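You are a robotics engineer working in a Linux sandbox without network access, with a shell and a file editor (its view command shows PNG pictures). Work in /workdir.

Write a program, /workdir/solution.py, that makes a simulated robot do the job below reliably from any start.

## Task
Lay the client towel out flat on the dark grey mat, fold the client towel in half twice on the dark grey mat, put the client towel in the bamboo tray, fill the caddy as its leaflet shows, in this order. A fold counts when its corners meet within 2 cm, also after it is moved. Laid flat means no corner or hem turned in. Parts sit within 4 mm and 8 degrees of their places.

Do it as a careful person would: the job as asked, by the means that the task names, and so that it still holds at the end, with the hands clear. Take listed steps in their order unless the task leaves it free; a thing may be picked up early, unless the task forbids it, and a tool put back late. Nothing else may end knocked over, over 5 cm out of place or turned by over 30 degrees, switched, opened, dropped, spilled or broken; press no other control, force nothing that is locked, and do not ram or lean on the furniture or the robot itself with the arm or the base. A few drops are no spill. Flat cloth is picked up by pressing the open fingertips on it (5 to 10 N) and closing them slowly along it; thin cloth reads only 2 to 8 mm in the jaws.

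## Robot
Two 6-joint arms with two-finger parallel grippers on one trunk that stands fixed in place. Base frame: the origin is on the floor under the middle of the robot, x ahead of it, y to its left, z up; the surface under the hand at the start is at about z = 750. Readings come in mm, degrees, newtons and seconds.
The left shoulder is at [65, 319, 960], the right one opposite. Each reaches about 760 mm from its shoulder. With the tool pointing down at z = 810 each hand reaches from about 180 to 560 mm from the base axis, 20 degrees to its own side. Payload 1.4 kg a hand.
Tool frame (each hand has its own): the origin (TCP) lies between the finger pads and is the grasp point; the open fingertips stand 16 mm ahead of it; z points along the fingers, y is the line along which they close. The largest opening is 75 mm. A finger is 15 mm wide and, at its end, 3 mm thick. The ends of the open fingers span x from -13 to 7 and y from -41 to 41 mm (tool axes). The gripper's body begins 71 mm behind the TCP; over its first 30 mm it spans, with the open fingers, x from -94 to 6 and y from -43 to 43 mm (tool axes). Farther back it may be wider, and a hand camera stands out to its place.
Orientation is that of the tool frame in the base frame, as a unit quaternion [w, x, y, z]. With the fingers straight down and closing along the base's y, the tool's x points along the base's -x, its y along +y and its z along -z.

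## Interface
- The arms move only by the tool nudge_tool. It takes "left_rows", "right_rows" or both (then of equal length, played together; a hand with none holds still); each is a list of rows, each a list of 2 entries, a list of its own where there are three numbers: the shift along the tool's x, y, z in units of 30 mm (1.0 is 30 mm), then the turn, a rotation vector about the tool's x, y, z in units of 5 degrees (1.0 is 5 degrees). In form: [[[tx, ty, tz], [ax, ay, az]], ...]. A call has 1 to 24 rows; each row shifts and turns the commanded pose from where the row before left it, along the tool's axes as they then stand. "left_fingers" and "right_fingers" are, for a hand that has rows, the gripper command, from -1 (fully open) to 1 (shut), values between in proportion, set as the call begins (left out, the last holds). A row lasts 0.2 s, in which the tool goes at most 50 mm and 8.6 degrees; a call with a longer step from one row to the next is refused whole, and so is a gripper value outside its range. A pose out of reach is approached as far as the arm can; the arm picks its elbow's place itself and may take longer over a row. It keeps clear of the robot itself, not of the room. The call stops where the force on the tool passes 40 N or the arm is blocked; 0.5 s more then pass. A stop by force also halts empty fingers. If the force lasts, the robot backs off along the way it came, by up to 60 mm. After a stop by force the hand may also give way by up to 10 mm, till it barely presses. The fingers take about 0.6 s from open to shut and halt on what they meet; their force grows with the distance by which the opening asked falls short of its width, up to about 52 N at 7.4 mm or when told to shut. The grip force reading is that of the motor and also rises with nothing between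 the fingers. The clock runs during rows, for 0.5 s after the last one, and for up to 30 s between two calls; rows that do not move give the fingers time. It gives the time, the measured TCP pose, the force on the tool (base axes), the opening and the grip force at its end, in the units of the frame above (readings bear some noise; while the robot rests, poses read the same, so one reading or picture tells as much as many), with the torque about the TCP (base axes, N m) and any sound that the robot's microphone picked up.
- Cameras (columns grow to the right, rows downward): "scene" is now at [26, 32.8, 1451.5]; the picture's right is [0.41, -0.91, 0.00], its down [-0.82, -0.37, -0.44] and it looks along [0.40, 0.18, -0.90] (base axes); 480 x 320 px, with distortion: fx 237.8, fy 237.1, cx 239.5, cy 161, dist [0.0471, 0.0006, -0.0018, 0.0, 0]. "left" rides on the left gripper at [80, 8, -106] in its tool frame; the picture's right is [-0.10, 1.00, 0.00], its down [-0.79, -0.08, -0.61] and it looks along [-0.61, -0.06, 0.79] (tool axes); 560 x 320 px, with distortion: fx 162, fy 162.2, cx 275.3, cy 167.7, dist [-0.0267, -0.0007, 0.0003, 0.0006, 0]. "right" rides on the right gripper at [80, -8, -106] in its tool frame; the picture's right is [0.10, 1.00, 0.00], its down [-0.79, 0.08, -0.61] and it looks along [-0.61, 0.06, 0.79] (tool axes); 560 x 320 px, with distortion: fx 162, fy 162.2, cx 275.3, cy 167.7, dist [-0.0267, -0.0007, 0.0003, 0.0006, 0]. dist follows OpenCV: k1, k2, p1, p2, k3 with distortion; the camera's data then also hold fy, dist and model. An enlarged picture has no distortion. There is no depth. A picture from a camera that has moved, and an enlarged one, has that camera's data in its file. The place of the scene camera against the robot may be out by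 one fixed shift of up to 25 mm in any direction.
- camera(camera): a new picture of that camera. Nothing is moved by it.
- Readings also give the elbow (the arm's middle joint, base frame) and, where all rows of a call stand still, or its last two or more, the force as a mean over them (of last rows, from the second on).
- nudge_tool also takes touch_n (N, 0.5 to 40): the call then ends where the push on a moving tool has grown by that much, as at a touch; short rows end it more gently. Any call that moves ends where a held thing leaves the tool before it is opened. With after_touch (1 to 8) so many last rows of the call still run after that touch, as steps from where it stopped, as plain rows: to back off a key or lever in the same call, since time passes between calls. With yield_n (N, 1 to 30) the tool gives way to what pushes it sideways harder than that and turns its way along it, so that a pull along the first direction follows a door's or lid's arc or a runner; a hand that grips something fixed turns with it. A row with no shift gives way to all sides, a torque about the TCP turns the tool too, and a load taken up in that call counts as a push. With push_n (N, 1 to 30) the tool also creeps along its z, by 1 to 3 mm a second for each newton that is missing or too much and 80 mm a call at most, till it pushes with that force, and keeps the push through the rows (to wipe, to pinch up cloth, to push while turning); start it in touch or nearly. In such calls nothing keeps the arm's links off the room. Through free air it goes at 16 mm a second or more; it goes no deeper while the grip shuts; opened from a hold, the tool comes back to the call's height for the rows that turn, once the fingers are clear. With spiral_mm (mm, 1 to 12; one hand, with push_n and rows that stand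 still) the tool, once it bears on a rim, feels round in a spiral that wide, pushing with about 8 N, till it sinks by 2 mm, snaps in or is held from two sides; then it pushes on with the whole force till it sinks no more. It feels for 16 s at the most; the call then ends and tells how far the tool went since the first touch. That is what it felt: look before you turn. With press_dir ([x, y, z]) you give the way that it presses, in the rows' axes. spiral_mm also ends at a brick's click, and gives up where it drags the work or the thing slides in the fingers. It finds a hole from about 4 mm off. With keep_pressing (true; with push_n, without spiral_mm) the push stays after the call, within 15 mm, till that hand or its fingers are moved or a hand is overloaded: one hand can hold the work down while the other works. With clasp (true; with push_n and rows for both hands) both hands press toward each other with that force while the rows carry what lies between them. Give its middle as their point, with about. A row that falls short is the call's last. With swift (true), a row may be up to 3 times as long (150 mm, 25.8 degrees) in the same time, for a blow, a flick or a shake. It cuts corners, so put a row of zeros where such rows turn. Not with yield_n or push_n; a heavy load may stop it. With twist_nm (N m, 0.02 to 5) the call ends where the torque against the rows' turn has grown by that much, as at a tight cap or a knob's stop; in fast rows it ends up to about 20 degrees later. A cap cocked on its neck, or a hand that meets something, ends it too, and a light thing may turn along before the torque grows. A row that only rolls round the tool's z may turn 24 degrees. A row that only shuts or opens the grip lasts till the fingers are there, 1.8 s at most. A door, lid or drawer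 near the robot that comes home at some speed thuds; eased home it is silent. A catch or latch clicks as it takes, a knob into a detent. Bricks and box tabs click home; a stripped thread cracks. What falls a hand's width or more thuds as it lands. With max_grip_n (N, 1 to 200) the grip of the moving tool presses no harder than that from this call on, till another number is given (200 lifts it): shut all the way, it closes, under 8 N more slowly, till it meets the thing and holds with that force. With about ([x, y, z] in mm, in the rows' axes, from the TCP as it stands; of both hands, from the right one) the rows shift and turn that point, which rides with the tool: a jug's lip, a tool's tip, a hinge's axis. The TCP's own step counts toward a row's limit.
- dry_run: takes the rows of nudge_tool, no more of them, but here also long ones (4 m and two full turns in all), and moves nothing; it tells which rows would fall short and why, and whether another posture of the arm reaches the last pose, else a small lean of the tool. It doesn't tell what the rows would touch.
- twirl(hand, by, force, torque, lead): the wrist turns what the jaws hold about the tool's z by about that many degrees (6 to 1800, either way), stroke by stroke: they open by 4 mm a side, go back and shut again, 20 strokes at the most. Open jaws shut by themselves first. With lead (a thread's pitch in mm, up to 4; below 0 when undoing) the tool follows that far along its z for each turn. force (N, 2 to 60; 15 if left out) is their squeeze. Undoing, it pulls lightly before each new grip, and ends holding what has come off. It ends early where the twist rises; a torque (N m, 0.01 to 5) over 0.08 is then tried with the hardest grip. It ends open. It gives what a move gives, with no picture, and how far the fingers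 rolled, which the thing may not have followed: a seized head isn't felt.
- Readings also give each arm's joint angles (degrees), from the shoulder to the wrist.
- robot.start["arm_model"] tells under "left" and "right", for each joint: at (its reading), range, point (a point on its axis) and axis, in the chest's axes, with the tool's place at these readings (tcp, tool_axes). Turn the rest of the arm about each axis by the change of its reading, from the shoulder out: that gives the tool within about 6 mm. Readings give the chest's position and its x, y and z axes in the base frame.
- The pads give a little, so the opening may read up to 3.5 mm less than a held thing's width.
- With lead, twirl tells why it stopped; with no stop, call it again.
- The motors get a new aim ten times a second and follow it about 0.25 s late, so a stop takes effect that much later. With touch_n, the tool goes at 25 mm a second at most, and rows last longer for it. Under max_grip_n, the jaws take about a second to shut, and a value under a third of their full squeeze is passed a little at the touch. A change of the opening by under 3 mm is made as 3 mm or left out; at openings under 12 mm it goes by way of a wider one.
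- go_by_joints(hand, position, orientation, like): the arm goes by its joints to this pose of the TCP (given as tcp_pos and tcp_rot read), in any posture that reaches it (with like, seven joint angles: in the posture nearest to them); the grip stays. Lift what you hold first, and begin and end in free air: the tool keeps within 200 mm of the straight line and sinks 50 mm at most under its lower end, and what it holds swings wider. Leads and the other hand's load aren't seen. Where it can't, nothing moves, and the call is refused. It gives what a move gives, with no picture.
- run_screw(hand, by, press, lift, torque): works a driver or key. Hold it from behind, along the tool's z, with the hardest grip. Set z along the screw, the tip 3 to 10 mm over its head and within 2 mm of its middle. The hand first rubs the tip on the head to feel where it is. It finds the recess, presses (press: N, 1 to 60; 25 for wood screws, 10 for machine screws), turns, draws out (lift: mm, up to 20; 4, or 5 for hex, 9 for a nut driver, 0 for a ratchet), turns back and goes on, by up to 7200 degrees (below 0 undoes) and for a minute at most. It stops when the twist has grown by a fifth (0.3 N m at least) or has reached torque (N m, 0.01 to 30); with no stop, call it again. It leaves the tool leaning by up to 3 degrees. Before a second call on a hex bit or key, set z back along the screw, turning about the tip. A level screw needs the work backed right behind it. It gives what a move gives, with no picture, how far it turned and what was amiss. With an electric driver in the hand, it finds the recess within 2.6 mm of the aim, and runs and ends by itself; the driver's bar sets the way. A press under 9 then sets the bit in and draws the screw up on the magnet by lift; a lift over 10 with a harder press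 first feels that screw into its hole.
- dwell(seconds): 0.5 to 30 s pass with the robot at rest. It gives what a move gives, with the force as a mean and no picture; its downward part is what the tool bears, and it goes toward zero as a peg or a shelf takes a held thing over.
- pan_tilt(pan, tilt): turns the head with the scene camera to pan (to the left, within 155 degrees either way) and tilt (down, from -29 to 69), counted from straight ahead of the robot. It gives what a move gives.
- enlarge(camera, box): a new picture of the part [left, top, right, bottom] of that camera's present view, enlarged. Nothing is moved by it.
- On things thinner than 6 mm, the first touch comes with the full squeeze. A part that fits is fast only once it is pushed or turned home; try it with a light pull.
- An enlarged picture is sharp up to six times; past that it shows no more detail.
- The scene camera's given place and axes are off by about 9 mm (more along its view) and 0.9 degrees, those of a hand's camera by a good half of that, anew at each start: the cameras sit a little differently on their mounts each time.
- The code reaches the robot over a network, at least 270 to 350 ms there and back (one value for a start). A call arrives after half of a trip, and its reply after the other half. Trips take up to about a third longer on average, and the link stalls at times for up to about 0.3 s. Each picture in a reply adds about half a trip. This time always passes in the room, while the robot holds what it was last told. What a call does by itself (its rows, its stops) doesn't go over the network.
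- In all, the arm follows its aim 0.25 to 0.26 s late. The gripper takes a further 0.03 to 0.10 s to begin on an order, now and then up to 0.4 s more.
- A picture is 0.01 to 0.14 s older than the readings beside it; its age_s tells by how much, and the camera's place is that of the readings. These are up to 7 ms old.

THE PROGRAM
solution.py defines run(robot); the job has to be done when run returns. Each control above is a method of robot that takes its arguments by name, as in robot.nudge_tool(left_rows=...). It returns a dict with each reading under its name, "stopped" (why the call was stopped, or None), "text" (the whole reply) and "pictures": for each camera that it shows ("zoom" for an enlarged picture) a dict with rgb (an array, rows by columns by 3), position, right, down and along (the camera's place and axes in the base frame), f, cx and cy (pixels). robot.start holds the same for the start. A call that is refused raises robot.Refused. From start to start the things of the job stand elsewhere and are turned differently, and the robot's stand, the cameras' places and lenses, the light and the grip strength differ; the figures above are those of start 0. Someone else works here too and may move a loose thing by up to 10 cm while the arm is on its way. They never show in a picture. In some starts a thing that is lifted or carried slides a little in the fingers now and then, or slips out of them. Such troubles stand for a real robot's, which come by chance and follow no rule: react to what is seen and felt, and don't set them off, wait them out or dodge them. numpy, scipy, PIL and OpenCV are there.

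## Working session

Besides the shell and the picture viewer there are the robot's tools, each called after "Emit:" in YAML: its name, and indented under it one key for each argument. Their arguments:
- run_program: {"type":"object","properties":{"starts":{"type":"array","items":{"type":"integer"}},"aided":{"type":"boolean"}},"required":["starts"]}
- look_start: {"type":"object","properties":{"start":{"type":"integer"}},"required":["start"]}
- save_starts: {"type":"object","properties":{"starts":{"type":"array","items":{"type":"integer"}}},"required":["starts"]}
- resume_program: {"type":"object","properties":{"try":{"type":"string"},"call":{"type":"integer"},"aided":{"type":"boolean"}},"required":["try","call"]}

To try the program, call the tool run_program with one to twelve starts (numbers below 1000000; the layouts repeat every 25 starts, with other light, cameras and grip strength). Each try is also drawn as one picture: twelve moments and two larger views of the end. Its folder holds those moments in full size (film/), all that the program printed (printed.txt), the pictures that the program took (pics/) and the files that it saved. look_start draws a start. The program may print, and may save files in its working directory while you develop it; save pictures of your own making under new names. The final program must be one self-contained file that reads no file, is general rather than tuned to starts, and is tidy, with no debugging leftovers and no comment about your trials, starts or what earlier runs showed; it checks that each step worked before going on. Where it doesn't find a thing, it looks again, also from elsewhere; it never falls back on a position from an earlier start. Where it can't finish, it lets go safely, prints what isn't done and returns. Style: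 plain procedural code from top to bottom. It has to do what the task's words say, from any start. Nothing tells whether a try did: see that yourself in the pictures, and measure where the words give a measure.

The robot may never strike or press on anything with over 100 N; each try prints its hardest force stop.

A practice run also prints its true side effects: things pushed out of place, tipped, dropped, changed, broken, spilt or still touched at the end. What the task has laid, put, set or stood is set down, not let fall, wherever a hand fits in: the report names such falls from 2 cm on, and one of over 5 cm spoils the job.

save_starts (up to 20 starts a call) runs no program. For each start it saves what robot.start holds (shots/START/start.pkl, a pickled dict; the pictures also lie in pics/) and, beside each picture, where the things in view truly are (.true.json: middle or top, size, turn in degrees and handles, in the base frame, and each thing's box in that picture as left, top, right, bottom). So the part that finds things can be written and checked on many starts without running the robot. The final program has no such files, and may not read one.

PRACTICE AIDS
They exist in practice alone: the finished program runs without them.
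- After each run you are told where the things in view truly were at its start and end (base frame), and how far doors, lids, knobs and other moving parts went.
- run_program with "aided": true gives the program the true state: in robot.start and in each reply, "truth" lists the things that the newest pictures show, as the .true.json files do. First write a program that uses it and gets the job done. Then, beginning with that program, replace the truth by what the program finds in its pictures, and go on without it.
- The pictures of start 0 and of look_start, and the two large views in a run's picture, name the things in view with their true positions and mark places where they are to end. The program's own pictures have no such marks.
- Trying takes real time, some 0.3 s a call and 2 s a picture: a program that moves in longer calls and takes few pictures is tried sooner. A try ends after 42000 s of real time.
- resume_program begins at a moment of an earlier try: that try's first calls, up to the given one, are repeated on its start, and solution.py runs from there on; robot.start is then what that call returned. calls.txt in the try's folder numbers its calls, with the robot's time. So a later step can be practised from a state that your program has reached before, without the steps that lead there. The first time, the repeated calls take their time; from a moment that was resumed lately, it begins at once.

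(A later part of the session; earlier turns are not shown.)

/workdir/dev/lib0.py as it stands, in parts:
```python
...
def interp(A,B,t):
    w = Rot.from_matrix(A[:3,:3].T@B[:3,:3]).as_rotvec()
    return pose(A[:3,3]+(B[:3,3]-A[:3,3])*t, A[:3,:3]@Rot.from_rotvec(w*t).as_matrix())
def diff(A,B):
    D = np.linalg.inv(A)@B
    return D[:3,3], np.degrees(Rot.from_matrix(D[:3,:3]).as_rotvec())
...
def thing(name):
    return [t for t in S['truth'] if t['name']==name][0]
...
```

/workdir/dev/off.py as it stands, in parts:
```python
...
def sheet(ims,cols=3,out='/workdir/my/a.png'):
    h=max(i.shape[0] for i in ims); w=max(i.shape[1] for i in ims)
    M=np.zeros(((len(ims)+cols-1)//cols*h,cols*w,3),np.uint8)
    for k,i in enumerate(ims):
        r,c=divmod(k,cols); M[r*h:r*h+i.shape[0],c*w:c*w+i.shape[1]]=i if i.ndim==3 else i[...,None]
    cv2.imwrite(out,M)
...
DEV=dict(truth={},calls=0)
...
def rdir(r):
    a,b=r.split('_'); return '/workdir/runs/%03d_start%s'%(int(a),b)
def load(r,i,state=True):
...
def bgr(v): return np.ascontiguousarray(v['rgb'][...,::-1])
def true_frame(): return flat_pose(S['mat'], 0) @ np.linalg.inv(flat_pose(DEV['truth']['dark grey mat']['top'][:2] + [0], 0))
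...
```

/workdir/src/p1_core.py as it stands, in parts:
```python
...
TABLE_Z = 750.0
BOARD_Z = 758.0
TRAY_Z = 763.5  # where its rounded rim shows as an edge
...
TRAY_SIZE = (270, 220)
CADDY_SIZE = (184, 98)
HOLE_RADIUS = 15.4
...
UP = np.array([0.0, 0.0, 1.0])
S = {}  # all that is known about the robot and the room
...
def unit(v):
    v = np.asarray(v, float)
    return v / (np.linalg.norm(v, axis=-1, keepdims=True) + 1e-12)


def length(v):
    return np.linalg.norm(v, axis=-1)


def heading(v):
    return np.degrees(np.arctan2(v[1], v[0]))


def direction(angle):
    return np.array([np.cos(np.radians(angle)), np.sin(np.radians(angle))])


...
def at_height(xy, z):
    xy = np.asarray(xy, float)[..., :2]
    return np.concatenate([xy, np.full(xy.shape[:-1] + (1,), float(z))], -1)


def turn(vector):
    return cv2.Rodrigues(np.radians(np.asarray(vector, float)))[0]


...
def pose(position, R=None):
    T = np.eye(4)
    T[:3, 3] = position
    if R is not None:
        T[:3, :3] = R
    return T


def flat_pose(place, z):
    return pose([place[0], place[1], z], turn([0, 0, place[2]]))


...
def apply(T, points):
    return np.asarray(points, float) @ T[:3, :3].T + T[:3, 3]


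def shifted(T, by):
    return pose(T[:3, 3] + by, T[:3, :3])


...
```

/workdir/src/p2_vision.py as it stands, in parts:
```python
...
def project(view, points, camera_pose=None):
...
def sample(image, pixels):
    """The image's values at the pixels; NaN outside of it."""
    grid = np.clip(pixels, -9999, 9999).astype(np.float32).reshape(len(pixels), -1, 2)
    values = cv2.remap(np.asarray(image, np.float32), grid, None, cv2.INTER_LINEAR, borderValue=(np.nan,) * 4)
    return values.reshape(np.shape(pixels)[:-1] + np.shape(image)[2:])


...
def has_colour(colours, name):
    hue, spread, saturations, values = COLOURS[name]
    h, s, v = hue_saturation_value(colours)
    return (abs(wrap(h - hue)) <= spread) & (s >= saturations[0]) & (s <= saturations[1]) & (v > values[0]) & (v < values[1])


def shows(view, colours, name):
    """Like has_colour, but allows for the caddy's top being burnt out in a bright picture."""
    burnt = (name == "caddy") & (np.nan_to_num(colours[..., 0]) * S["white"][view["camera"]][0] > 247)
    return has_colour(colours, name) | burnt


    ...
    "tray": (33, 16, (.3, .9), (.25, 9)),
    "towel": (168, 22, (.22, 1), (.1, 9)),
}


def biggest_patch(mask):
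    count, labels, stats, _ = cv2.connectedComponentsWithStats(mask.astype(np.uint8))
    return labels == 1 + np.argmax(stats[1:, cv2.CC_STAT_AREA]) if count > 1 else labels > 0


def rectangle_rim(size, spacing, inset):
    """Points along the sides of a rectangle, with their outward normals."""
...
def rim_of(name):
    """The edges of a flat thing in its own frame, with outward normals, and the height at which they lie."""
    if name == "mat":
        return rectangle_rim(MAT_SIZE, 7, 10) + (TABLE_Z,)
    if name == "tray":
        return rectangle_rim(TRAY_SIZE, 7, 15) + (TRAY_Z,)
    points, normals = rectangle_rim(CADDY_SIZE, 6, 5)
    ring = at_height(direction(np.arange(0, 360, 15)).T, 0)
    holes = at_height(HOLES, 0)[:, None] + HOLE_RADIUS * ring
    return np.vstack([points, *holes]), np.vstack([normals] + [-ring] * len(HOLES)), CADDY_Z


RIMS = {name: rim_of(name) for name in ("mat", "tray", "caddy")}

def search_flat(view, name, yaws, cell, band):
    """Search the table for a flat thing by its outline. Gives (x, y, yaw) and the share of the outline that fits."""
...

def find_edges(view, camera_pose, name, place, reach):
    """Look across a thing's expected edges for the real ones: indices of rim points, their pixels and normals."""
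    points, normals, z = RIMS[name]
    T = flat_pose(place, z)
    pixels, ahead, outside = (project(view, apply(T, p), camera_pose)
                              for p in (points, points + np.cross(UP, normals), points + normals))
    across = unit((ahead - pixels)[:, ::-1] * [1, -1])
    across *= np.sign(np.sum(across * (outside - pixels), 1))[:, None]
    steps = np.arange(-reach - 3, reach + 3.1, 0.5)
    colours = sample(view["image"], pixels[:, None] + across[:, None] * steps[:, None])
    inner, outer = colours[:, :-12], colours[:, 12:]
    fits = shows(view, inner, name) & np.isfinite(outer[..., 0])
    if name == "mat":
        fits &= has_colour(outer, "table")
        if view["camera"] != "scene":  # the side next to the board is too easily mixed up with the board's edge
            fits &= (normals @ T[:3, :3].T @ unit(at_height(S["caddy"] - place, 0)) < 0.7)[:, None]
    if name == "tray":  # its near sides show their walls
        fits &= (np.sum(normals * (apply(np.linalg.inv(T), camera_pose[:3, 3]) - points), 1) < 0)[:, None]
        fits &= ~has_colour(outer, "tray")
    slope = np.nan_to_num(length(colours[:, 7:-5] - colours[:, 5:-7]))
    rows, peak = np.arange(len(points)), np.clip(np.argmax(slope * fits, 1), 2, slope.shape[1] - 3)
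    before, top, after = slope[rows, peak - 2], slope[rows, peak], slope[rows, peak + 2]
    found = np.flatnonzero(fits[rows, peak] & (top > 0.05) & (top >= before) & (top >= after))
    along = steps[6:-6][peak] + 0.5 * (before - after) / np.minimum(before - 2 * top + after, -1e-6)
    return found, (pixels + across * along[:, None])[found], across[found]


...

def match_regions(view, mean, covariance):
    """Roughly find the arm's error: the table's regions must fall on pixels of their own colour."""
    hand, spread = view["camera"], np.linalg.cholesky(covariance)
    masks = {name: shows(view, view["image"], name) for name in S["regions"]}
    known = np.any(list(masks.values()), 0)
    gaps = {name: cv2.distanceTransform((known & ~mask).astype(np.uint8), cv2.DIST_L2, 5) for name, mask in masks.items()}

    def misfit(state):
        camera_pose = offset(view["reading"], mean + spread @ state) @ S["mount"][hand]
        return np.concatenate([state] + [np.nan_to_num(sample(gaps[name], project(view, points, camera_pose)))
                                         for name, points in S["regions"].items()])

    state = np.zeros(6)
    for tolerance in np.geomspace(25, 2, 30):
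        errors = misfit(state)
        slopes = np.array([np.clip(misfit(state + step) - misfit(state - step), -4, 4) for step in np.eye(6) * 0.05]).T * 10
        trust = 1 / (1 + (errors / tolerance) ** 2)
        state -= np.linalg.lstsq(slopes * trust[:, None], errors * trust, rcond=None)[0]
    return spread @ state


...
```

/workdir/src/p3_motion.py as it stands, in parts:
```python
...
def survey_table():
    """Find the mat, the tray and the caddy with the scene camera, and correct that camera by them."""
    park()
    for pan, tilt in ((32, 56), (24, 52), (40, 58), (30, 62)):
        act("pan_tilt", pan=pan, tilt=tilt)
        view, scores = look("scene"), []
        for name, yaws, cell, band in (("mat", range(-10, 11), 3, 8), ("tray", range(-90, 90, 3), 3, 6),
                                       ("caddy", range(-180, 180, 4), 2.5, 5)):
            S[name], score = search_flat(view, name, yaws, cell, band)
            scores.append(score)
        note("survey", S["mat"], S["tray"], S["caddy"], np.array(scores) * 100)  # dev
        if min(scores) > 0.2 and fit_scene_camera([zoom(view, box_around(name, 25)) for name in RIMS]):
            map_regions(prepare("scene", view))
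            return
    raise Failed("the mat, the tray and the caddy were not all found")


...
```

View /workdir/my/a.png

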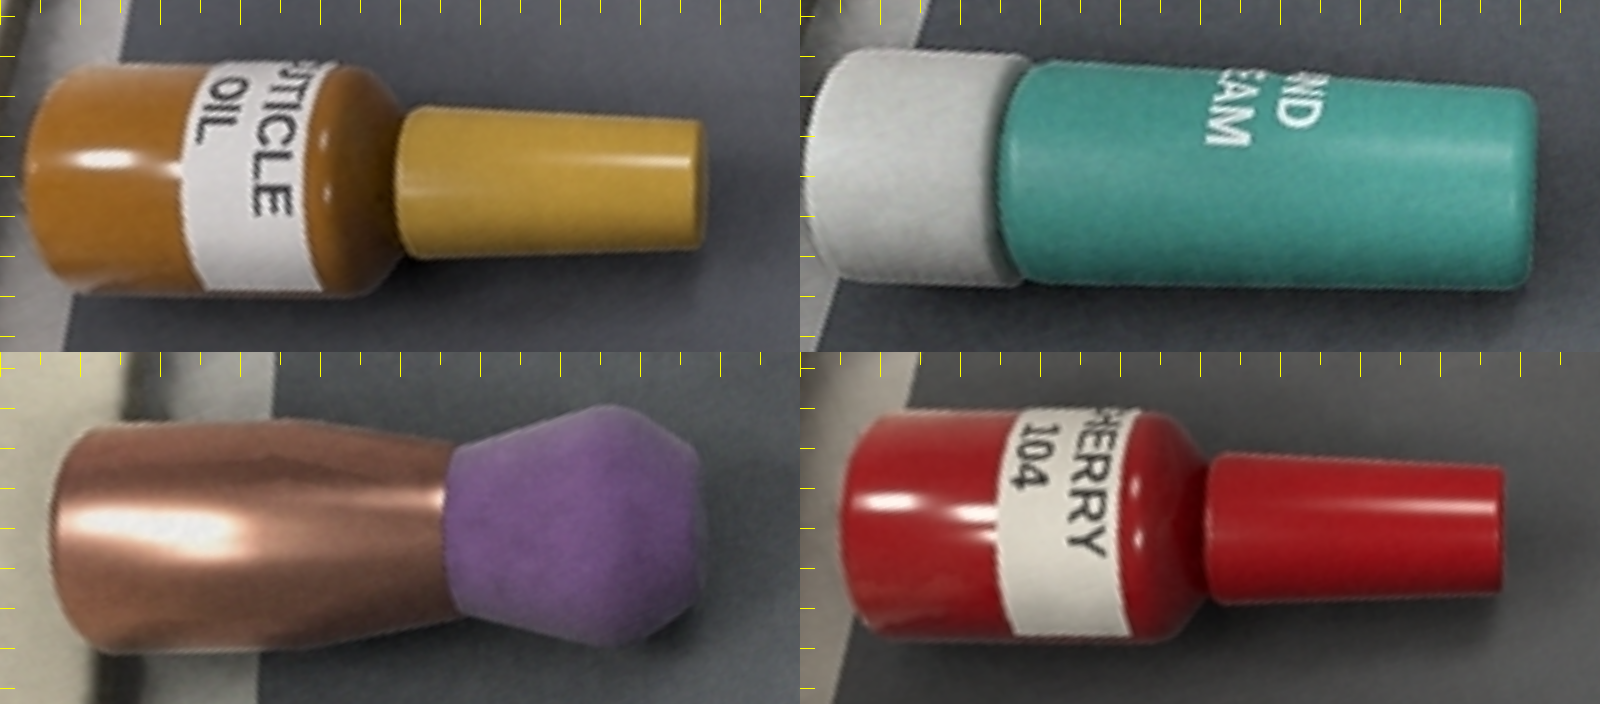

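```bash
cd /workdir && cat > src/p6_sight.py <<'E'

# ---------------------------------------------------------------- finding the caddy's parts

PARTS = {  # in the leaflet's order: shape, colour of the lower and of the upper piece, hole
    "base coat": ("bottle", "white", "white", 0),
    "cherry polish": ("bottle", "red", "red", 1),
    "top coat": ("bottle", "black", "black", 2),
    "nail prep": ("bottle", "blue", "blue", 3),
    "brush": ("brush", "copper", "purple", 6),
    "hand cream": ("tube", "white", "towel", 5),
    "oil": ("bottle", "amber", "amber", 4),
}
PROFILES = {  # heights and radii; the upper piece begins at the fifth
    "bottle": np.array([[0, 0, 2, 36, 42, 43, 77.5, 78, 78], [0, 12.8, 14.5, 14.5, 9, 9.5, 7.9, 7.4, 0]]),
    "tube": np.array([[0, 0, 1.5, 21, 22, 24, 83, 85, 85], [0, 13.2, 14.5, 14.5, 14, 14, 12.6, 11, 0]]),
    "brush": np.array([[0, 0, 2, 25, 46, 63, 67, 76, 76], [0, 12.8, 14.4, 14.5, 10.7, 15.2, 15.2, 9, 0]]),
}


def surface_of(shape):
    """A fine mesh of a part's surface and its normals. A part's origin is the middle of its foot, z is its axis."""
    way = np.r_[0, np.cumsum(length(np.diff(PROFILES[shape]).T))]
    h, r = (np.interp(np.arange(0, way[-1], 1.1), way, values)[:, None, None] for values in PROFILES[shape])
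    ring = at_height(direction(np.arange(0, 360, 6)).T, 0)
    return r * ring + h * UP, unit(np.gradient(h, axis=0) * ring - np.gradient(r, axis=0) * UP)


SURFACES = {shape: surface_of(shape) for shape in PROFILES}


def height_of(name):
    return PROFILES[PARTS[name][0]][0, -1]


def middle_of(name):
    return apply(S["parts"][name], UP * height_of(name) / 2)


def ground_under(xy):
    on_board = np.all(abs(apply(np.linalg.inv(flat_pose(S["board"], 0)), at_height(xy, 0))[:2]) < np.divide(BOARD_SIZE, 2) + 2)
    return BOARD_Z if on_board else TABLE_Z


def resting_pose(name, xy, tilt=0.0, yaw=0.0, ground=None):
    """A part with its middle over xy and its foot on the ground, tilted towards the heading yaw."""
    R = turn([0, 0, yaw]) @ turn([0, tilt, 0])
    z = (ground_under(xy) if ground is None else ground) + 14.5 * np.sin(np.radians(tilt))
    return pose(at_height(xy[:2] - R[:2, 2] * height_of(name) / 2, z), R)


def silhouette(name, T, eye):
    """Points round a part's outline as seen from an eye, and their normals, in the part's frame."""
    shape = PARTS[name][0]
    points, normals = SURFACES[shape]
    sight = unit(points - apply(np.linalg.inv(T), eye))
    facing = np.sum(normals * sight, -1)
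    found = np.zeros(facing.shape, bool)
    for axis, step in ((0, 1), (0, -1), (1, 1), (1, -1)):
        beside = np.roll(facing, step, axis)
        found |= (facing * beside < 0) & (abs(facing) < abs(beside))
    found[[0, -1]] = False
    points, normals, sight = points[found], unit(normals - facing[..., None] * sight)[found], sight[found]
    ray = points[:, None] + np.arange(-40, 41, 4)[:, None] * sight[:, None]
    depth = np.interp(ray[..., 2], *PROFILES[shape][:, 1:-1], left=0, right=0) - length(ray[..., :2])
    free = (np.minimum(depth, np.minimum(ray[..., 2], height_of(name) - ray[..., 2])) < 0.4).all(1)
    return points[free], normals[free]


def part_cues(view, name):
    """Maps of a picture: where the part's two colours show, and where edges run, for eight directions."""
    colours = [has_colour(view["image"], colour).astype(np.float32) for colour in PARTS[name][1:3]]
    if "edges" not in view:
        shade = np.log(cv2.GaussianBlur(view["bare"], (0, 0), 0.7) + 0.1)
        dx, dy = (cv2.Sobel(shade, -1, *order) / 8 for order in ((1, 0), (0, 1)))
        total = np.sum(dx ** 2 + dy ** 2, -1) + 0.012 ** 2
        view["edges"] = np.array([(np.sum((dx * c + dy * s) ** 2, -1) / total) ** 3
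                                  for c, s in direction(np.arange(8) * 22.5).T], np.float32)
    return colours, view["edges"]


def match_part(view, cues, name, T, shifts):
    """How well a part at the pose T, moved by each of the shifts, explains a picture (0 to 1)."""
    def pick(image, points, *layer):
        pixels = (project(view, apply(T, points)) + 0.5 + moves).astype(int)
        return image[(*layer, np.clip(pixels[..., 1], 0, image.shape[-2] - 1), np.clip(pixels[..., 0], 0, image.shape[-1] - 1))]

    colours, edges = cues
    middle = apply(T, UP * height_of(name) / 2)
    centres = project(view, middle + shifts)
    moves = (centres - project(view, middle))[:, None]
    points, normals = (values[::5] for values in silhouette(name, T, view["pose"][:3, 3]))
    angles = heading((project(view, apply(T, points + normals)) - project(view, apply(T, points))).T)
    outline = pick(edges, points, np.round(angles / 22.5).astype(int) % 8).mean(1)
    upper = points[:, 2] > PROFILES[PARTS[name][0]][0, 4]
    inside = sum(pick(colour, (points - 4 * normals)[piece]).sum(1) for colour, piece in zip(colours, (~upper, upper))) / len(points)
    outside = pick(colours[1], points + 5 * normals).mean(1) * (name != "base coat")
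    in_view = np.all((centres > 10) & (centres < np.array(view["rgb"].shape[1::-1]) - 10), 1)
    return outline * np.minimum(inside / 0.8, 1) * (1 - outside) * in_view


def search_part(view, name, places, spacing):
    """Try a part standing, leaning and lying at each of the places. Gives the best score and pose."""
    colours, edges = part_cues(view, name)
    scale = view["f"] / length(at_height(places.mean(0), 775) - view["pose"][:3, 3])
    kernel = cv2.getStructuringElement(cv2.MORPH_ELLIPSE, (2 * max(1, round(0.5 * spacing * scale)) + 1,) * 2)
    cues = colours, np.array([cv2.dilate(edge, kernel) for edge in edges])
    near = sample(cv2.GaussianBlur(colours[1], (0, 0), 12 * scale), project(view, at_height(places, 780)))
    places = places[near > 0.04]
    best = (0.0, None)
    for block in np.unique(places // (20 * spacing), axis=0):
        group = places[np.all(places // (20 * spacing) == block, 1)]
        shifts = at_height(group - group.mean(0), 0)
        for tilt, yaw in [(0, 0)] + [(tilt, yaw) for tilt in (45, 90) for yaw in range(0, 360, 10)]:
            T = resting_pose(name, group.mean(0), tilt, yaw, TABLE_Z + 4)
            scores = match_part(view, cues, name, T, shifts) * {0: 1, 45: 0.8, 90: 0.92}[tilt]
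            if scores.max() > best[0]:
                best = scores.max(), shifted(T, shifts[np.argmax(scores)])
    return best
E
python3 - <<'E'
import re
p='/workdir/src/p2_vision.py'; s=open(p).read()
s=s.replace('''    "towel": (168, 22, (.22, 1), (.1, 9)),
''','''    "towel": (168, 22, (.22, 1), (.1, 9)),
    "board": (42, 22, (.08, .3), (.7, 9)),
    "white": (0, 180, (0, .2), (.55, 9)),
    "red": (355, 14, (.5, 1), (.15, 9)),
    "black": (0, 180, (0, .45), (0, .36)),
    "blue": (215, 16, (.35, 1), (.15, 9)),
    "amber": (38, 13, (.48, 1), (.2, 9)),
    "copper": (18, 14, (.25, .7), (.2, 9)),
    "purple": (283, 24, (.22, .75), (.15, 9)),
''')
s=s.replace('''    if name == "tray":
        return rectangle_rim(TRAY_SIZE, 7, 15) + (TRAY_Z,)
''','''    if name == "tray":
        return rectangle_rim(TRAY_SIZE, 7, 15) + (TRAY_Z,)
    if name == "board":
        return rectangle_rim(BOARD_SIZE, 7, 5) + (BOARD_Z,)
''').replace('for name in ("mat", "tray", "caddy")}','for name in ("mat", "tray", "caddy", "board")}')
open(p,'w').write(s)
p='/workdir/src/p1_core.py'; s=open(p).read()
s=s.replace('CADDY_SIZE = (184, 98)','BOARD_SIZE = (320, 200)\nCADDY_SIZE = (184, 98)'); open(p,'w').write(s)
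p='/workdir/src/p3_motion.py'; s=open(p).read()
s=s.replace('for name in RIMS])','for name in ("mat", "tray", "caddy")])'); open(p,'w').write(s)
E
cat >> dev/off.py <<'E'
TN={'base coat':'base coat bottle','cherry polish':'cherry polish bottle','top coat':'top coat bottle','nail prep':'nail prep bottle','brush':'nail dusting brush','hand cream':'hand cream tube','oil':'small oil bottle'}
def true_mid(n): return apply(true_frame(),DEV['truth'][TN.get(n,n)]['centre'])
def draw(m,v,n,T,c=(0,255,0),k=1):
    for u in project(v,apply(T,silhouette(n,T,v['pose'][:3,3])[0][::2]))*k+(k-1)/2:
        if 0<=u[0]<m.shape[1]-1 and 0<=u[1]<m.shape[0]-1: m[int(u[1]+.5),int(u[0]+.5)]=c
E
cat > dev/t8.py <<'E'
exec(open('/workdir/dev/off.py').read())
IM=[]
for s in (0,2,8,9,13,17):
    r='15_%d'%s; v=load(r,37); 
    S['board'],sc=search_flat(v,'board',range(-30,31,2),3,6); print('board',S['board'],sc,true_mid('caddy board'),DEV['truth']['caddy board']['yaw']+90)
    m=cv2.resize(bgr(v),None,fx=2,fy=2)
    x,y=np.meshgrid(np.arange(170,610,3.),S['mat'][1]+np.arange(120,590,3.)); P=np.c_[x.ravel(),y.ravel()]
    for n in PARTS:
        t=time.time(); sc,T=search_part(v,n,P,3)
        print(s,n,round(sc,2),apply(T,UP*height_of(n)/2)-true_mid(n),T[:3,2],DEV['truth'][TN[n]]['tilt'],round(time.time()-t,1)); draw(m,v,n,T,k=2)
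    IM.append(m[60:,:760])
sheet(IM,3)
E
python3 dev/t8.py
```

```text
board [360. 605.  -2.] 0.4434816 [364. 606. 754.] -2.0
0 base coat 0.82 [ 0.  3. -4.] [0. 0. 1.] 0 7.9
0 cherry polish 0.87 [-2. -3.  4.] [0. 0. 1.] 0 0.3
0 top coat 0.55 [-2.  -1.  -5.2] [-0.2 -0.7  0.7] 0 0.9
0 nail prep 0.66 [ 12.   29.  -28.5] [0.5 0.9 0. ] 0 0.4
0 brush 0.8 [-3.  -4.   3.5] [0. 1. 0.] 89 0.5
0 hand cream 0.8 [-1.   4.  -3.5] [0. 0. 1.] 0 0.5
0 oil 0.71 [-3.  -2.   4.5] [-0. -1.  0.] 90 0.4
board [327. 611.   0.] 0.573109 [329. 613. 754.] 0.0
2 base coat 0.71 [270.   72.   -5.2] [-0.4 -0.6  0.7] 0 7.9
2 cherry polish 0.76 [-3.  -3.   4.5] [-0. -1.  0.] 90 0.5
2 top coat 0.59 [-12.  -41.   27.8] [-0.2 -0.7  0.7] 90 0.9
2 nail prep 0.69 [ 1.  4. -4.] [0. 0. 1.] 0 0.4
2 brush 0.72 [ 2.  5. -4.] [0. 0. 1.] 0 0.4
2 hand cream 0.76 [ 2.   6.  -3.5] [0. 0. 1.] 0 0.5
2 oil 0.73 [ 3.  6. -4.] [0. 0. 1.] 0 0.4
board [348. 602.   0.] 0.46675473 [347.9 602.4 754. ] 0.0
8 base coat 0.74 [ -3.2 -72.9  27.8] [-0.  -0.7  0.7] 90 7.6
8 cherry polish 0.83 [ 0.5  8.9 -4. ] [0. 0. 1.] 0 0.8
8 top coat 0.7 [-0.4  3.9 -4. ] [0. 0. 1.] 0 1.0
8 nail prep 0.74 [-1.1  4.2 -4. ] [0. 0. 1.] 0 0.3
8 brush 0.63 [-0.3  2.2  3.5] [-0. -1.  0.] 89 0.3
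8 hand cream 0.89 [ 1.8  2.7 -3.5] [0. 0. 1.] 0 0.4
8 oil 0.7 [-1.2  1.8 -4. ] [0. 0. 1.] 0 0.3
board [399. 500.  -4.] 0.4889457 [401. 503. 754.] -4.0
9 base coat 0.75 [109.  -34.   -5.2] [-0.5 -0.5  0.7] 0 7.8
9 cherry polish 0.69 [ 2.  2. -4.] [0. 0. 1.] 0 0.4
9 top coat 0.8 [ 0.  3. -4.] [0. 0. 1.] 0 0.9
9 nail prep 0.76 [ 2.  3. -4.] [0. 0. 1.] 0 0.4
9 brush 0.89 [ 0.  0. -4.] [0. 0. 1.] 0 0.5
9 hand cream 0.88 [ 3.   3.  -3.5] [0. 0. 1.] 0 0.8
9 oil 0.6 [ 1.  4. -4.] [0. 0. 1.] 0 0.3
board [348. 611.   0.] 0.52901983 [350. 613. 754.] 0.0
13 base coat 0.79 [-2. -3.  4.] [0. 0. 1.] 0 8.0
13 cherry polish 0.73 [ 0.  4. -4.] [0. 0. 1.] 0 0.4
13 top coat 0.72 [ 2.  4. -4.] [0. 0. 1.] 0 1.6
13 nail prep 0.55 [-42.  -18.   11.8] [-0.5 -0.5  0.7] 62 0.5
13 brush 0.93 [ 0.  5. -4.] [0. 0. 1.] 0 0.7
13 hand cream 0.78 [-1.  -2.   5.5] [-0. -1.  0.] 92 1.0
13 oil 0.71 [-12.  -53.   27.8] [-0.4 -0.6  0.7] 90 0.7
board [336. 584.   0.] 0.24877284 [341.1 586.4 754. ] 0.0
17 base coat 0.75 [66.1 24.2 -5.2] [-0.2 -0.7  0.7] 0 7.7
17 cherry polish 0.67 [-43.3 -17.6  27.8] [-0.5 -0.5  0.7] 90 0.5
17 top coat 0.64 [-4.7 -4.5  4.5] [1. 0. 0.] 90 1.1
17 nail prep 0.74 [ 1.5  3.9 -4. ] [0. 0. 1.] 0 0.5
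17 brush 0.92 [ 0.4  4.2 -4. ] [0. 0. 1.] 0 0.4
17 hand cream 0.71 [-3.  -5.   5.5] [0.2 1.  0. ] 92 0.6
17 oil 0.71 [ 2.4  4.3 -4. ] [0. 0. 1.] 0 0.6
```

View /workdir/my/a.png

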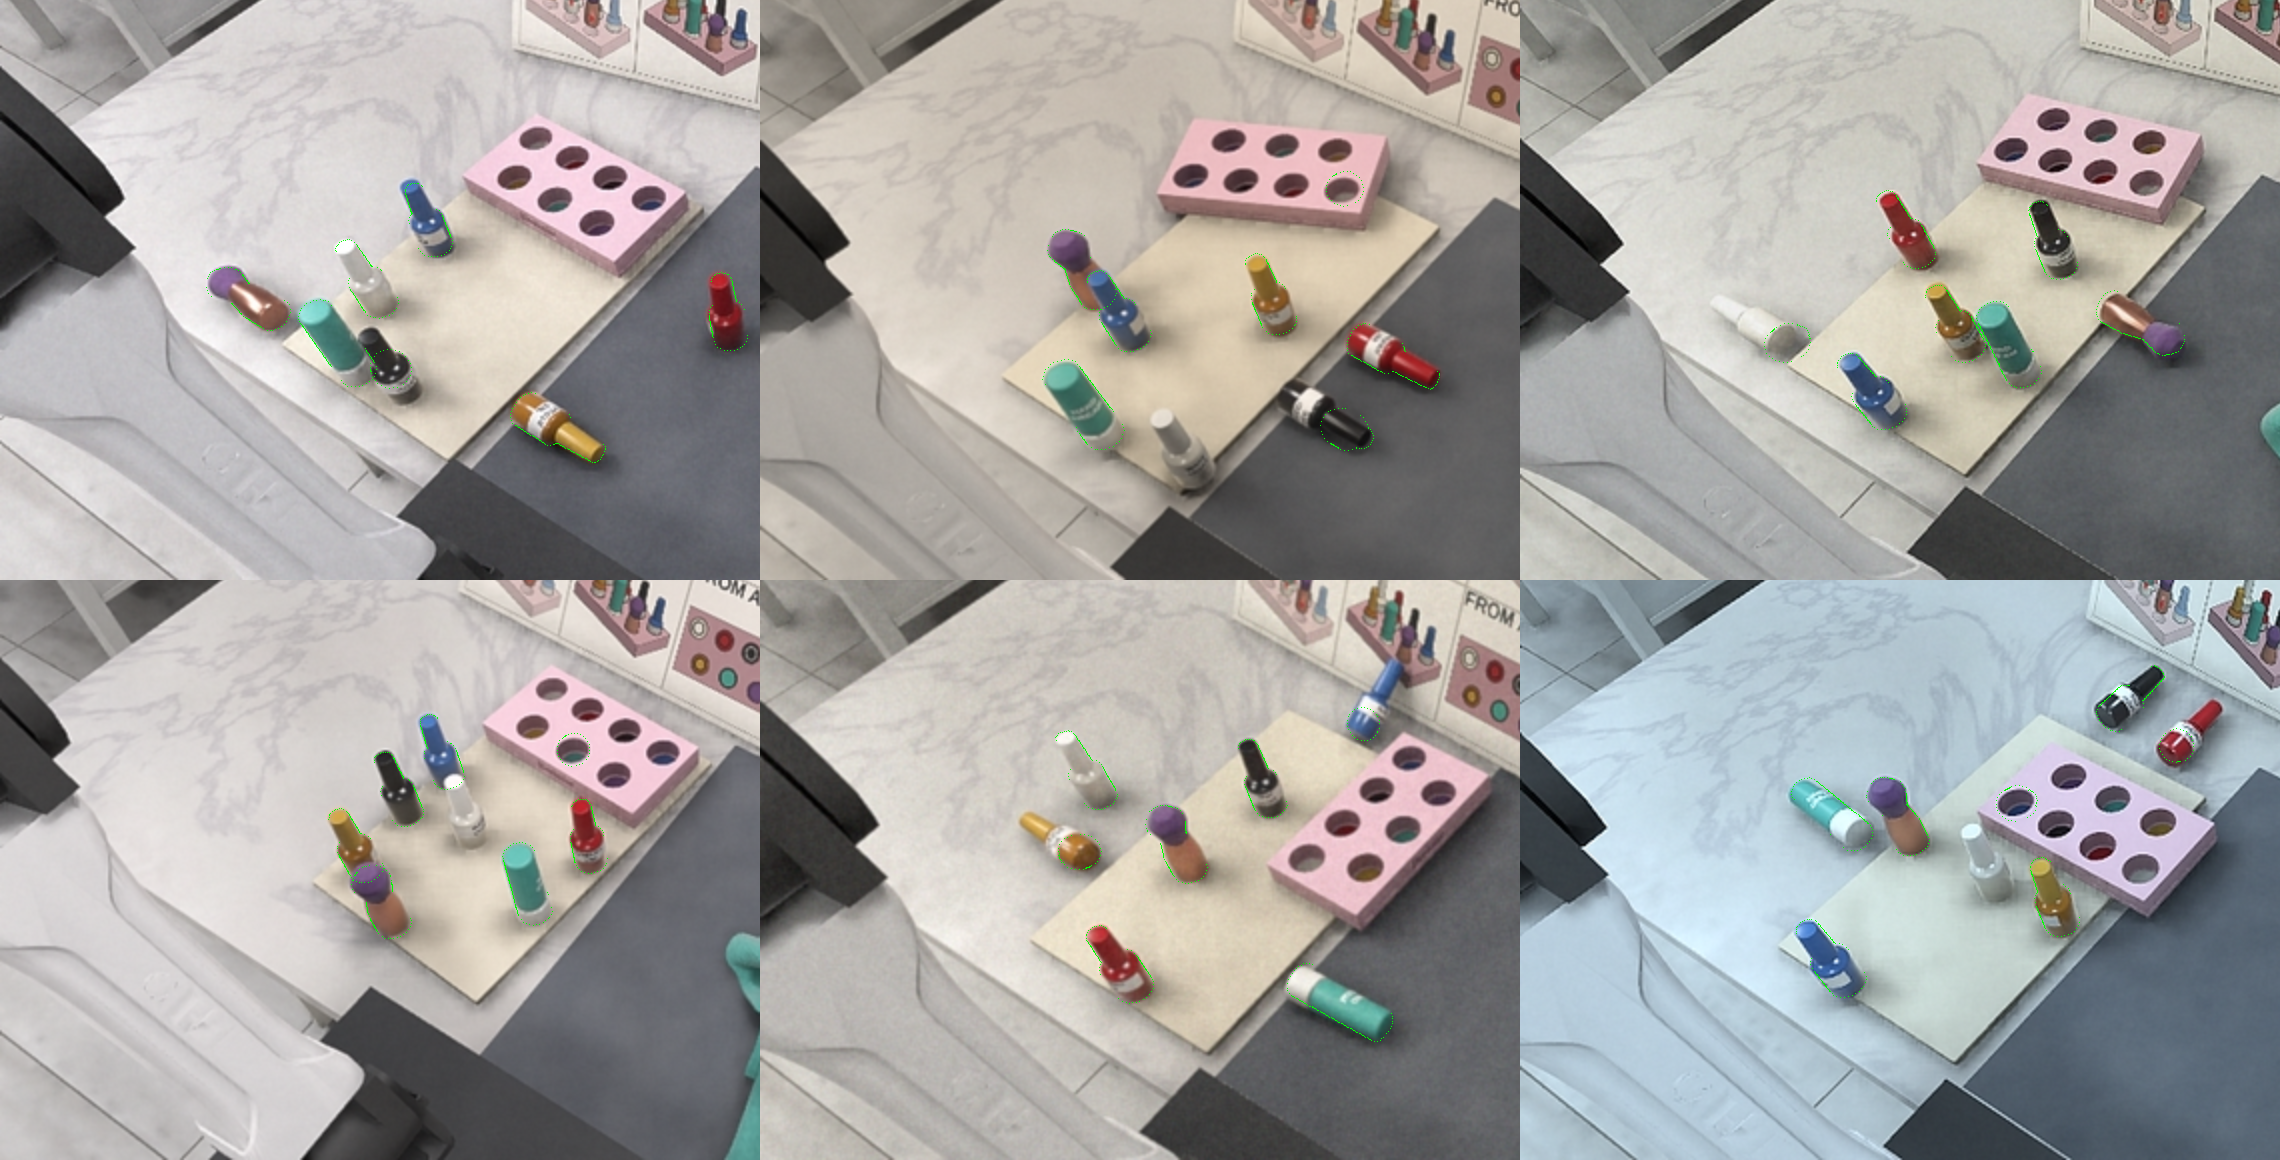

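```bash
cd /workdir && python3 - <<'E'
p='/workdir/src/p2_vision.py'; s=open(p).read()
a=s.index('def find_edges'); b=s.index('def match_regions')
s=s[:a]+'''def frame_of(name, place):
    """A flat thing's place is (x, y, yaw), a part's place is its pose."""
    return flat_pose(place, RIMS[name][2]) if name in RIMS else place


def find_edges(view, camera_pose, name, place, reach):
    """Look across a thing's expected edges for the real ones: points in its own frame, their pixels and normals."""
    T = frame_of(name, place)
    eye = apply(np.linalg.inv(T), camera_pose[:3, 3])
    points, normals = RIMS[name][:2] if name in RIMS else silhouette(name, eye)
    tangents = np.cross(UP if name in RIMS else unit(eye - points), normals)
    pixels, ahead, outside = (project(view, apply(T, p), camera_pose) for p in (points, points + tangents, points + normals))
    across = unit((ahead - pixels)[:, ::-1] * [1, -1])
    across *= np.sign(np.sum(across * (outside - pixels), 1))[:, None]
    steps = np.arange(-reach - 3, reach + 3.1, 0.5)
    colours = sample(view["image"], pixels[:, None] + across[:, None] * steps[:, None])
    inner, outer = colours[:, :-12], colours[:, 12:]
    fits = np.isfinite((inner + outer)[..., 0])
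    if name in RIMS:
        fits &= shows(view, inner, name)
    elif name != "base coat":
        fits &= ~has_colour(outer, PARTS[name][2])
    if name == "mat":
        fits &= has_colour(outer, "table")
        if view["camera"] != "scene":  # the side next to the board is too easily mixed up with the board's edge
            fits &= (normals @ T[:3, :3].T @ unit(at_height(S["caddy"] - place, 0)) < 0.7)[:, None]
    if name in ("tray", "board"):  # their near sides show their walls
        fits &= (np.sum(normals * (eye - points), 1) < 0)[:, None] & ~has_colour(outer, name)
    slope = np.nan_to_num(length(colours[:, 7:-5] - colours[:, 5:-7]))
    rows, peak = np.arange(len(points)), np.clip(np.argmax(slope * fits, 1), 2, slope.shape[1] - 3)
    before, top, after = slope[rows, peak - 2], slope[rows, peak], slope[rows, peak + 2]
    found = fits[rows, peak] & (top > (0.015 if name in ("base coat", "board") else 0.05)) & (top >= before) & (top >= after)
    along = steps[6:-6][peak] + 0.5 * (before - after) / np.minimum(before - 2 * top + after, -1e-6)
    return points[found], (pixels + across * along[:, None])[found], across[found]


def fit_edges(views, setting, covariance, reaches, start=None):
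    """Find the change that lays things' edges on those in pictures taken from one place.

    setting(change) gives the camera's pose and the things' places. Returns the change, the linear equations
    that the pictures set for it (weights, values) and the number of edge points that fit, for each thing."""
    spread = np.linalg.cholesky(covariance)
    state = np.zeros(len(spread)) if start is None else np.linalg.solve(spread, start)

    def misfits(state, edges):
        camera_pose, places = setting(spread @ state)
        return [np.sum((project(view, apply(frame_of(name, places[name]), points), camera_pose) - pixels) * across, 1)
                for view, name, (points, pixels, across) in edges]

    for reach in reaches:
        camera_pose, places = setting(spread @ state)
        edges = [(view, name, find_edges(view, camera_pose, name, places[name], reach)) for view in views for name in places]
        for tolerance in np.array([.6, .4, .25, .15]) * reach:
            errors = np.concatenate(misfits(state, edges))
            slopes = np.array([np.concatenate(misfits(state + step, edges)) - errors
                               for step in np.eye(len(state)) * 1e-3]).T * 1e3
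            trust = 1 / (1 + (errors / tolerance) ** 2) / max(1.5, 0.5 * reach)
            weights, values = slopes * trust[:, None], (slopes @ state - errors) * trust
            state = np.linalg.solve(weights.T @ weights + np.eye(len(state)), weights.T @ values)
    counts = dict.fromkeys(places, 0)
    for (_, name, _), errors in zip(edges, misfits(state, edges)):
        counts[name] += int(np.sum(abs(errors) < 0.8))
    Q, R = np.linalg.qr(weights)
    return spread @ state, (R @ np.linalg.inv(spread), Q.T @ values), counts


'''+s[b:]
open(p,'w').write(s)
p='/workdir/src/p6_sight.py'; s=open(p).read()
s=s.replace('def silhouette(name, T, eye):\n    """Points round a part\'s outline as seen from an eye, and their normals, in the part\'s frame."""','def silhouette(name, eye):\n    """Points round a part\'s outline as seen from an eye, and their normals, all in the part\'s frame."""').replace('unit(points - apply(np.linalg.inv(T), eye))','unit(points - eye)')
s=s[:s.index('def part_cues')]+'''def part_cues(view, name, slack):
    """Maps of a picture: where the part's two colours show, and where edges run near by, for eight directions."""
    shade = np.log(cv2.GaussianBlur(view["bare"], (0, 0), 0.9) + 0.1)
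    dx, dy = (cv2.Sobel(shade, -1, *order) / 8 for order in ((1, 0), (0, 1)))
    xx, xy, yy = ((a * b).sum(-1) for a, b in ((dx, dx), (dx, dy), (dy, dy)))
    kernel = cv2.getStructuringElement(cv2.MORPH_ELLIPSE, (2 * max(1, round(slack)) + 1,) * 2)
    edges = [cv2.dilate(((c * c * xx + 2 * c * s * xy + s * s * yy) / (xx + yy + 0.008 ** 2)).astype(np.float32) ** 4, kernel)
             for c, s in direction(np.arange(8) * 22.5).T]
    return [has_colour(view["image"], colour).astype(np.float32) for colour in PARTS[name][1:3]], np.array(edges)


def pixels_per_mm(view, point):
    return view["f"] / max(20, (point - view["pose"][:3, 3]) @ view["pose"][:3, 2])


def match_part(view, cues, name, T, shifts):
    """How well a part at the pose T, moved by each of the shifts, explains a picture (0 to 1)."""
    def pick(image, points, *layer):
        pixels = (project(view, apply(T, points)) + 0.5 + moves).astype(int)
        inside = np.clip(pixels, 0, np.array(image.shape[:-3:-1]) - 1)
        return image[(*layer, inside[..., 1], inside[..., 0])] * (inside == pixels).all(-1)

    colours, edges = cues
    middle = apply(T, UP * height_of(name) / 2)
    moves = (project(view, middle + shifts) - project(view, middle))[:, None]
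    points, normals = (values[::3] for values in silhouette(name, apply(np.linalg.inv(T), view["pose"][:3, 3])))
    if len(points) < 10:
        return np.zeros(len(shifts))
    angles = heading((project(view, apply(T, points + normals)) - project(view, apply(T, points))).T)
    outline = pick(edges, points, np.round(angles / 22.5).astype(int) % 8).sum(1) / max(len(points), 50)
    upper = points[:, 2] > PROFILES[PARTS[name][0]][0, 4]
    inside = sum(pick(colour, (points - 4 * normals)[piece]).sum(1) for colour, piece in zip(colours, (~upper, upper))) / len(points)
    outside = pick(colours[1], points + 5 * normals).mean(1) * (name != "base coat")
    return outline * np.minimum(inside / 0.75, 1) * (1 - 0.7 * outside)


def fit_part(view, name, T):
    """Refine the pose of a part that rests on the ground. Gives the score and the pose."""
    middle = apply(T, UP * height_of(name) / 2)
    tilt, yaw, scale = np.degrees(np.arccos(min(1, T[2, 2]))), heading(T[:3, 2]), pixels_per_mm(view, middle)
    ground = ground_under(middle)
    sight = middle - view["pose"][:3, 3]
    middle = middle + sight / sight[2] * (resting_pose(name, middle, tilt, yaw, ground)[2, 3] - T[2, 3])

    def setting(change):
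        return view["pose"], {name: resting_pose(name, middle[:2] + change[:2], tilt + change[2], yaw + change[3], ground)}

    doubts = [5, 5, 1e-3, 1e-3] if tilt < 10 else [5, 5, 1 if tilt > 85 else 12, 8]
    change = fit_edges([view], setting, np.diag(doubts) ** 2, [max(3, round(mm * scale)) for mm in (3.5, 2.5, 1.5, 1)])[0]
    T = setting(change)[1][name]
    return match_part(view, part_cues(view, name, 0.6 * scale), name, T, np.zeros((1, 3)))[0] * likelihood(tilt), T


def likelihood(tilt):
    return 1.0 if tilt < 10 else 0.88 if tilt > 85 else 0.78


def search_part(view, name, places):
    """Try a part standing, leaning and lying at each of the places, which are 3 mm apart. Gives the best score and pose."""
    scale = pixels_per_mm(view, at_height(places.mean(0), 775))
    cues = part_cues(view, name, 1.8 * scale)
    near = sample(cv2.GaussianBlur(cues[0][1], (0, 0), 14 * scale), project(view, at_height(places, 780)))
    places, found = places[near > 0.03], [(0.0, None)]
    blocks = places // (0.08 * view["f"] / scale + 10)
    for block in np.unique(blocks, axis=0):
        group = places[np.all(blocks == block, 1)]
        shifts = at_height(group - group.mean(0), 0)
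        for tilt, yaws in ((0, [0]), (55, range(0, 360, 15)), (90, range(0, 360, 10))):
            tries = []
            for yaw in yaws:
                T = resting_pose(name, group.mean(0), tilt, yaw, TABLE_Z + 4)
                scores = match_part(view, cues, name, T, shifts) * likelihood(tilt)
                tries.append((scores.max(), shifted(T, shifts[np.argmax(scores)])))
            found.append(best_of(tries))
    found.sort(key=lambda match: -match[0])
    return best_of([fit_part(view, name, T) for score, T in found[:4] if score > max(0.2, 0.7 * found[0][0])])


def best_of(matches):
    return max(matches, key=lambda match: match[0], default=(0.0, None))


def grid(low, high, spacing):
    return np.stack(np.meshgrid(*(np.arange(a, b, spacing, float) for a, b in zip(low, high))), -1).reshape(-1, 2)
'''
open(p,'w').write(s)
s=open('dev/off.py').read().replace("silhouette(n,T,v['pose'][:3,3])","silhouette(n,apply(np.linalg.inv(T),v['pose'][:3,3]))"); open('dev/off.py','w').write(s)
E
cat > dev/t8.py <<'E'
exec(open('/workdir/dev/off.py').read())
IM=[]
for s in map(int,sys.argv[1:]):
    r='15_%d'%s; v=load(r,37); 
    B,sc=search_flat(v,'board',range(-30,31,2),3,6)
    y=S['mat'][1]; R={n:[] for n in PARTS}; t=time.time()
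    for i,(lo,hi) in zip((33,34,35,36),[((x0,y0),(x1,y1)) for x0,x1 in ((170,400),(390,610)) for y0,y1 in ((y+120,y+360),(y+350,y+590))]):
        v=load(r,i); S['board']=B
        for n in PARTS: R[n].append(search_part(v,n,grid(lo,hi,3)))
    print('time',time.time()-t)
    L={l.split('PART ')[1].rsplit(' ',1)[0]:int(l.split()[-1]) for l in open(rdir(r)+'/log.txt') if 'PART' in l}
    for n in PARTS:
        sc,T=best_of(R[n]); m=apply(T,UP*height_of(n)/2)
        v=load(r,L[TN[n]]); S['board']=B; t=time.time(); sc2,T2=search_part(v,n,grid(m[:2]-20,m[:2]+20,3))
        print(s,n.ljust(14),(np.array([x[0] for x in R[n]])*100).astype(int),m-true_mid(n),T[:3,2],DEV['truth'][TN[n]]['tilt'],'|',round(sc2,2),T2 is not None and (apply(T2,UP*height_of(n)/2)-true_mid(n),T2[:3,2]),round(time.time()-t,1))
E
(python3 dev/t8.py 0 2 8 > my/o1.txt & python3 dev/t8.py 9 13 17 > my/o2.txt; wait); cat my/o1.txt my/o2.txt | sed 's/array//g'
```

```text
time 19.97863745689392
0 base coat      [50 74 61 51] [-1.5 -0.2 -0. ] [-0. -0.  1.] 0 | 0.81 (([-2. , -0.1, -0. ]), ([-0., -0.,  1.])) 0.6
0 cherry polish  [38  0 83  0] [-1.1  0.4  0. ] [0. 0. 1.] 0 | 0.88 (([-0.9,  0.7,  0. ]), ([0., 0., 1.])) 0.5
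0 top coat       [56 46 10  0] [-1.4  0.5 -0. ] [-0.  0.  1.] 0 | 0.76 (([-1.7,  0.5, -0. ]), ([-0., -0.,  1.])) 0.6
0 nail prep      [ 0 78  0 19] [-1.6  0.2  0. ] [ 0. -0.  1.] 0 | 0.8 (([-1.2,  0.6, -0. ]), ([-0.,  0.,  1.])) 0.7
0 brush          [ 0 74  0  0] [-1.5  0.2 -0.5] [ 0.1  1.  -0. ] 89 | 0.75 (([-2.6,  0.4,  0.2]), ([0.1, 1. , 0. ])) 0.5
0 hand cream     [58 73 18  0] [-1.8  0.3  0.5] [ 0. -0.  1.] 0 | 0.85 (([-2.5,  1.2,  0.5]), ([-0.,  0.,  1.])) 0.5
0 oil            [66  0  0  0] [-1.6  0.5  0.5] [-0. -1.  0.] 90 | 0.76 (([-1.1,  2.1,  0.7]), ([-0., -1.,  0.])) 0.5
time 19.375122785568237
2 base coat      [70 45 50 54] [-0.3 -0.4  0. ] [0. 0. 1.] 0 | 0.82 (([-0.7, -0.3, -0. ]), ([-0.,  0.,  1.])) 0.7
2 cherry polish  [72  0  0  0] [-0.2 -0.3  0.5] [ 0. -1. -0.] 90 | 0.77 (([-0.2,  1.3,  0.3]), ([ 0., -1., -0.])) 0.7
2 top coat       [61  0  0  0] [ -9.3 -31.9  19.5] [-0.2 -0.8  0.5] 90 | 0.42 (([-11.1,  -7.7,  18.2]), ([-0.3, -0.8,  0.5])) 0.6
2 nail prep      [ 0 66  0  0] [-0.3 -0.2 -0. ] [-0.  0.  1.] 0 | 0.74 (([-0.5,  0.2, -0. ]), ([-0., -0.,  1.])) 0.6
2 brush          [ 0 74  0  0] [-0.3 -0.5 -0. ] [-0. -0.  1.] 0 | 0.85 (([-0.8,  0.8,  0. ]), ([0., 0., 1.])) 0.6
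2 hand cream     [73 61 30  0] [-0.4 -0.2  0.5] [ 0. -0.  1.] 0 | 0.88 (([-0.3,  0.2,  0.5]), ([-0., -0.,  1.])) 0.6
2 oil            [78 20  0  0] [-0.3 -0.5  0. ] [0. 0. 1.] 0 | 0.78 (([-0.6,  0.3, -0. ]), ([-0., -0.,  1.])) 0.8
time 23.629927396774292
8 base coat      [52 57 57 50] [ 307.  -229.9    8.6] [0.9 0.4 0. ] 90 | 0.0 False 0.1
8 cherry polish  [ 0 76  0  0] [-1.6  0.  -0. ] [-0. -0.  1.] 0 | 0.75 (([-1.8,  1.2, -0. ]), ([-0., -0.,  1.])) 0.6
8 top coat       [75 37 72 31] [-0.9  0.1  0. ] [ 0. -0.  1.] 0 | 0.75 (([-0.9,  0.6, -0. ]), ([-0.,  0.,  1.])) 0.7
8 nail prep      [73 64  0  0] [-0.9 -0.8 -0. ] [-0. -0.  1.] 0 | 0.81 (([-0.4, -0.4, -0. ]), ([-0.,  0.,  1.])) 0.7
8 brush          [63  0 15  0] [-0.8 -0.1 -0.5] [-0.1 -1.   0. ] 89 | 0.72 (([-0.2,  0.2, -0.7]), ([-0.1, -1. , -0. ])) 0.6
8 hand cream     [83 34  0 20] [-1.4 -0.8  0.5] [0. 0. 1.] 0 | 0.86 (([-1.2,  0.5,  0.5]), ([-0.,  0.,  1.])) 0.7
8 oil            [73 68  0  0] [-0.8 -1.  -0. ] [-0.  0.  1.] 0 | 0.78 (([-0.5, -0.6, -0. ]), ([-0.,  0.,  1.])) 0.5
time 20.746529579162598
9 base coat      [58 73 61 53] [-0.9 -0.   0. ] [ 0. -0.  1.] 0 | 0.8 (([-1. ,  0.7, -0. ]), ([-0.,  0.,  1.])) 0.6
9 cherry polish  [68  0 69  0] [-1.1 -0.5  0. ] [0. 0. 1.] 0 | 0.79 (([-1. ,  0.4, -0. ]), ([-0.,  0.,  1.])) 0.7
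9 top coat       [ 0 75  0  0] [-1.  -0.2 -0. ] [-0. -0.  1.] 0 | 0.71 (([-0.2,  0.8,  0. ]), ([0., 0., 1.])) 0.6
9 nail prep      [ 0 80  0 78] [-1.1 -0.3 -0. ] [-0. -0.  1.] 0 | 0.79 (([-0.2,  1.5,  0. ]), ([0., 0., 1.])) 0.6
9 brush          [ 0 83  0  0] [-0.4  0.3  0. ] [ 0. -0.  1.] 0 | 0.87 (([0.4, 1.2, 0. ]), ([0., 0., 1.])) 0.4
9 hand cream     [90 27 29 20] [-0.6 -0.1  0.5] [0. 0. 1.] 0 | 0.9 (([-0. ,  1.8,  0.5]), ([-0., -0.,  1.])) 0.4
9 oil            [ 0 68  0  0] [-1.2 -0.2 -0. ] [-0.  0.  1.] 0 | 0.72 (([-0.4,  1.1,  0. ]), ([ 0., -0.,  1.])) 0.5
time 23.6595299243927
13 base coat      [51 69 57 59] [-0.9  0.1  0. ] [ 0. -0.  1.] 0 | 0.77 (([-0.2,  4. ,  0. ]), ([ 0., -0.,  1.])) 0.7
13 cherry polish  [70 62  0  0] [-0.6 -0.2 -0. ] [-0.  0.  1.] 0 | 0.81 (([-0.8,  0.2,  0. ]), ([ 0., -0.,  1.])) 0.6
13 top coat       [35 48 29 72] [-0.5 -0.5 -0. ] [-0.  0.  1.] 0 | 0.75 (([-0.2,  0.8,  0. ]), ([0., 0., 1.])) 0.6
13 nail prep      [ 0  0 45 59] [  7.6  12.2 -15.5] [0.9 0.3 0. ] 62 | 0.64 (([-2. , -1.3,  5.4]), ([ 0.8, -0.1,  0.6])) 0.7
13 brush          [ 0 91  0  0] [-0.6 -0.4  0. ] [ 0. -0.  1.] 0 | 0.88 (([-0.3,  0.1,  0. ]), ([0., 0., 1.])) 0.5
13 hand cream     [81  0 28 20] [-0.9  0.1  1.4] [ 0.1 -1.  -0. ] 92 | 0.83 (([-0.6,  0.8,  0.7]), ([ 0.1, -1. , -0. ])) 0.6
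13 oil            [ 0 70 14  0] [-0.8 -0.3  0.5] [0. 1. 0.] 90 | 0.63 (([-0.1,  1.8,  1.1]), ([0., 1., 0.])) 0.5
time 23.891165018081665
17 base coat      [71 60 57 52] [-0.8 -0.2  0. ] [ 0. -0.  1.] 0 | 0.86 (([-0.9,  0.4, -0. ]), ([-0., -0.,  1.])) 0.7
17 cherry polish  [ 0  0 68  0] [-1.2  0.6  0.4] [ 1.  0. -0.] 90 | 0.68 (([1.3, 4.8, 0.8]), ([1., 0., 0.])) 0.5
17 top coat       [27  0 33 54] [-1.   0.2  0.4] [ 1. -0. -0.] 90 | 0.7 (([2.7, 3.3, 1.2]), ([ 1. , -0.1,  0. ])) 0.6
17 nail prep      [27 74  0  0] [-1.1 -0.3 -0. ] [-0. -0.  1.] 0 | 0.75 (([-1.9, -0.2,  0. ]), ([0., 0., 1.])) 0.7
17 brush          [ 0 90  0  0] [-1.  -0.4  0. ] [0. 0. 1.] 0 | 0.86 (([-1.3,  0.9,  0. ]), ([ 0., -0.,  1.])) 0.3
17 hand cream     [ 0 67 18  0] [-1.5 -1.6  1.4] [ 0.1  1.  -0. ] 92 | 0.71 (([-1.1,  1.5,  1. ]), ([ 0.1,  1. , -0. ])) 0.5
17 oil            [76  0  0  0] [-1.1 -0.2  0. ] [0. 0. 1.] 0 | 0.76 (([-0.6,  0.1, -0. ]), ([-0., -0.,  1.])) 0.6
```

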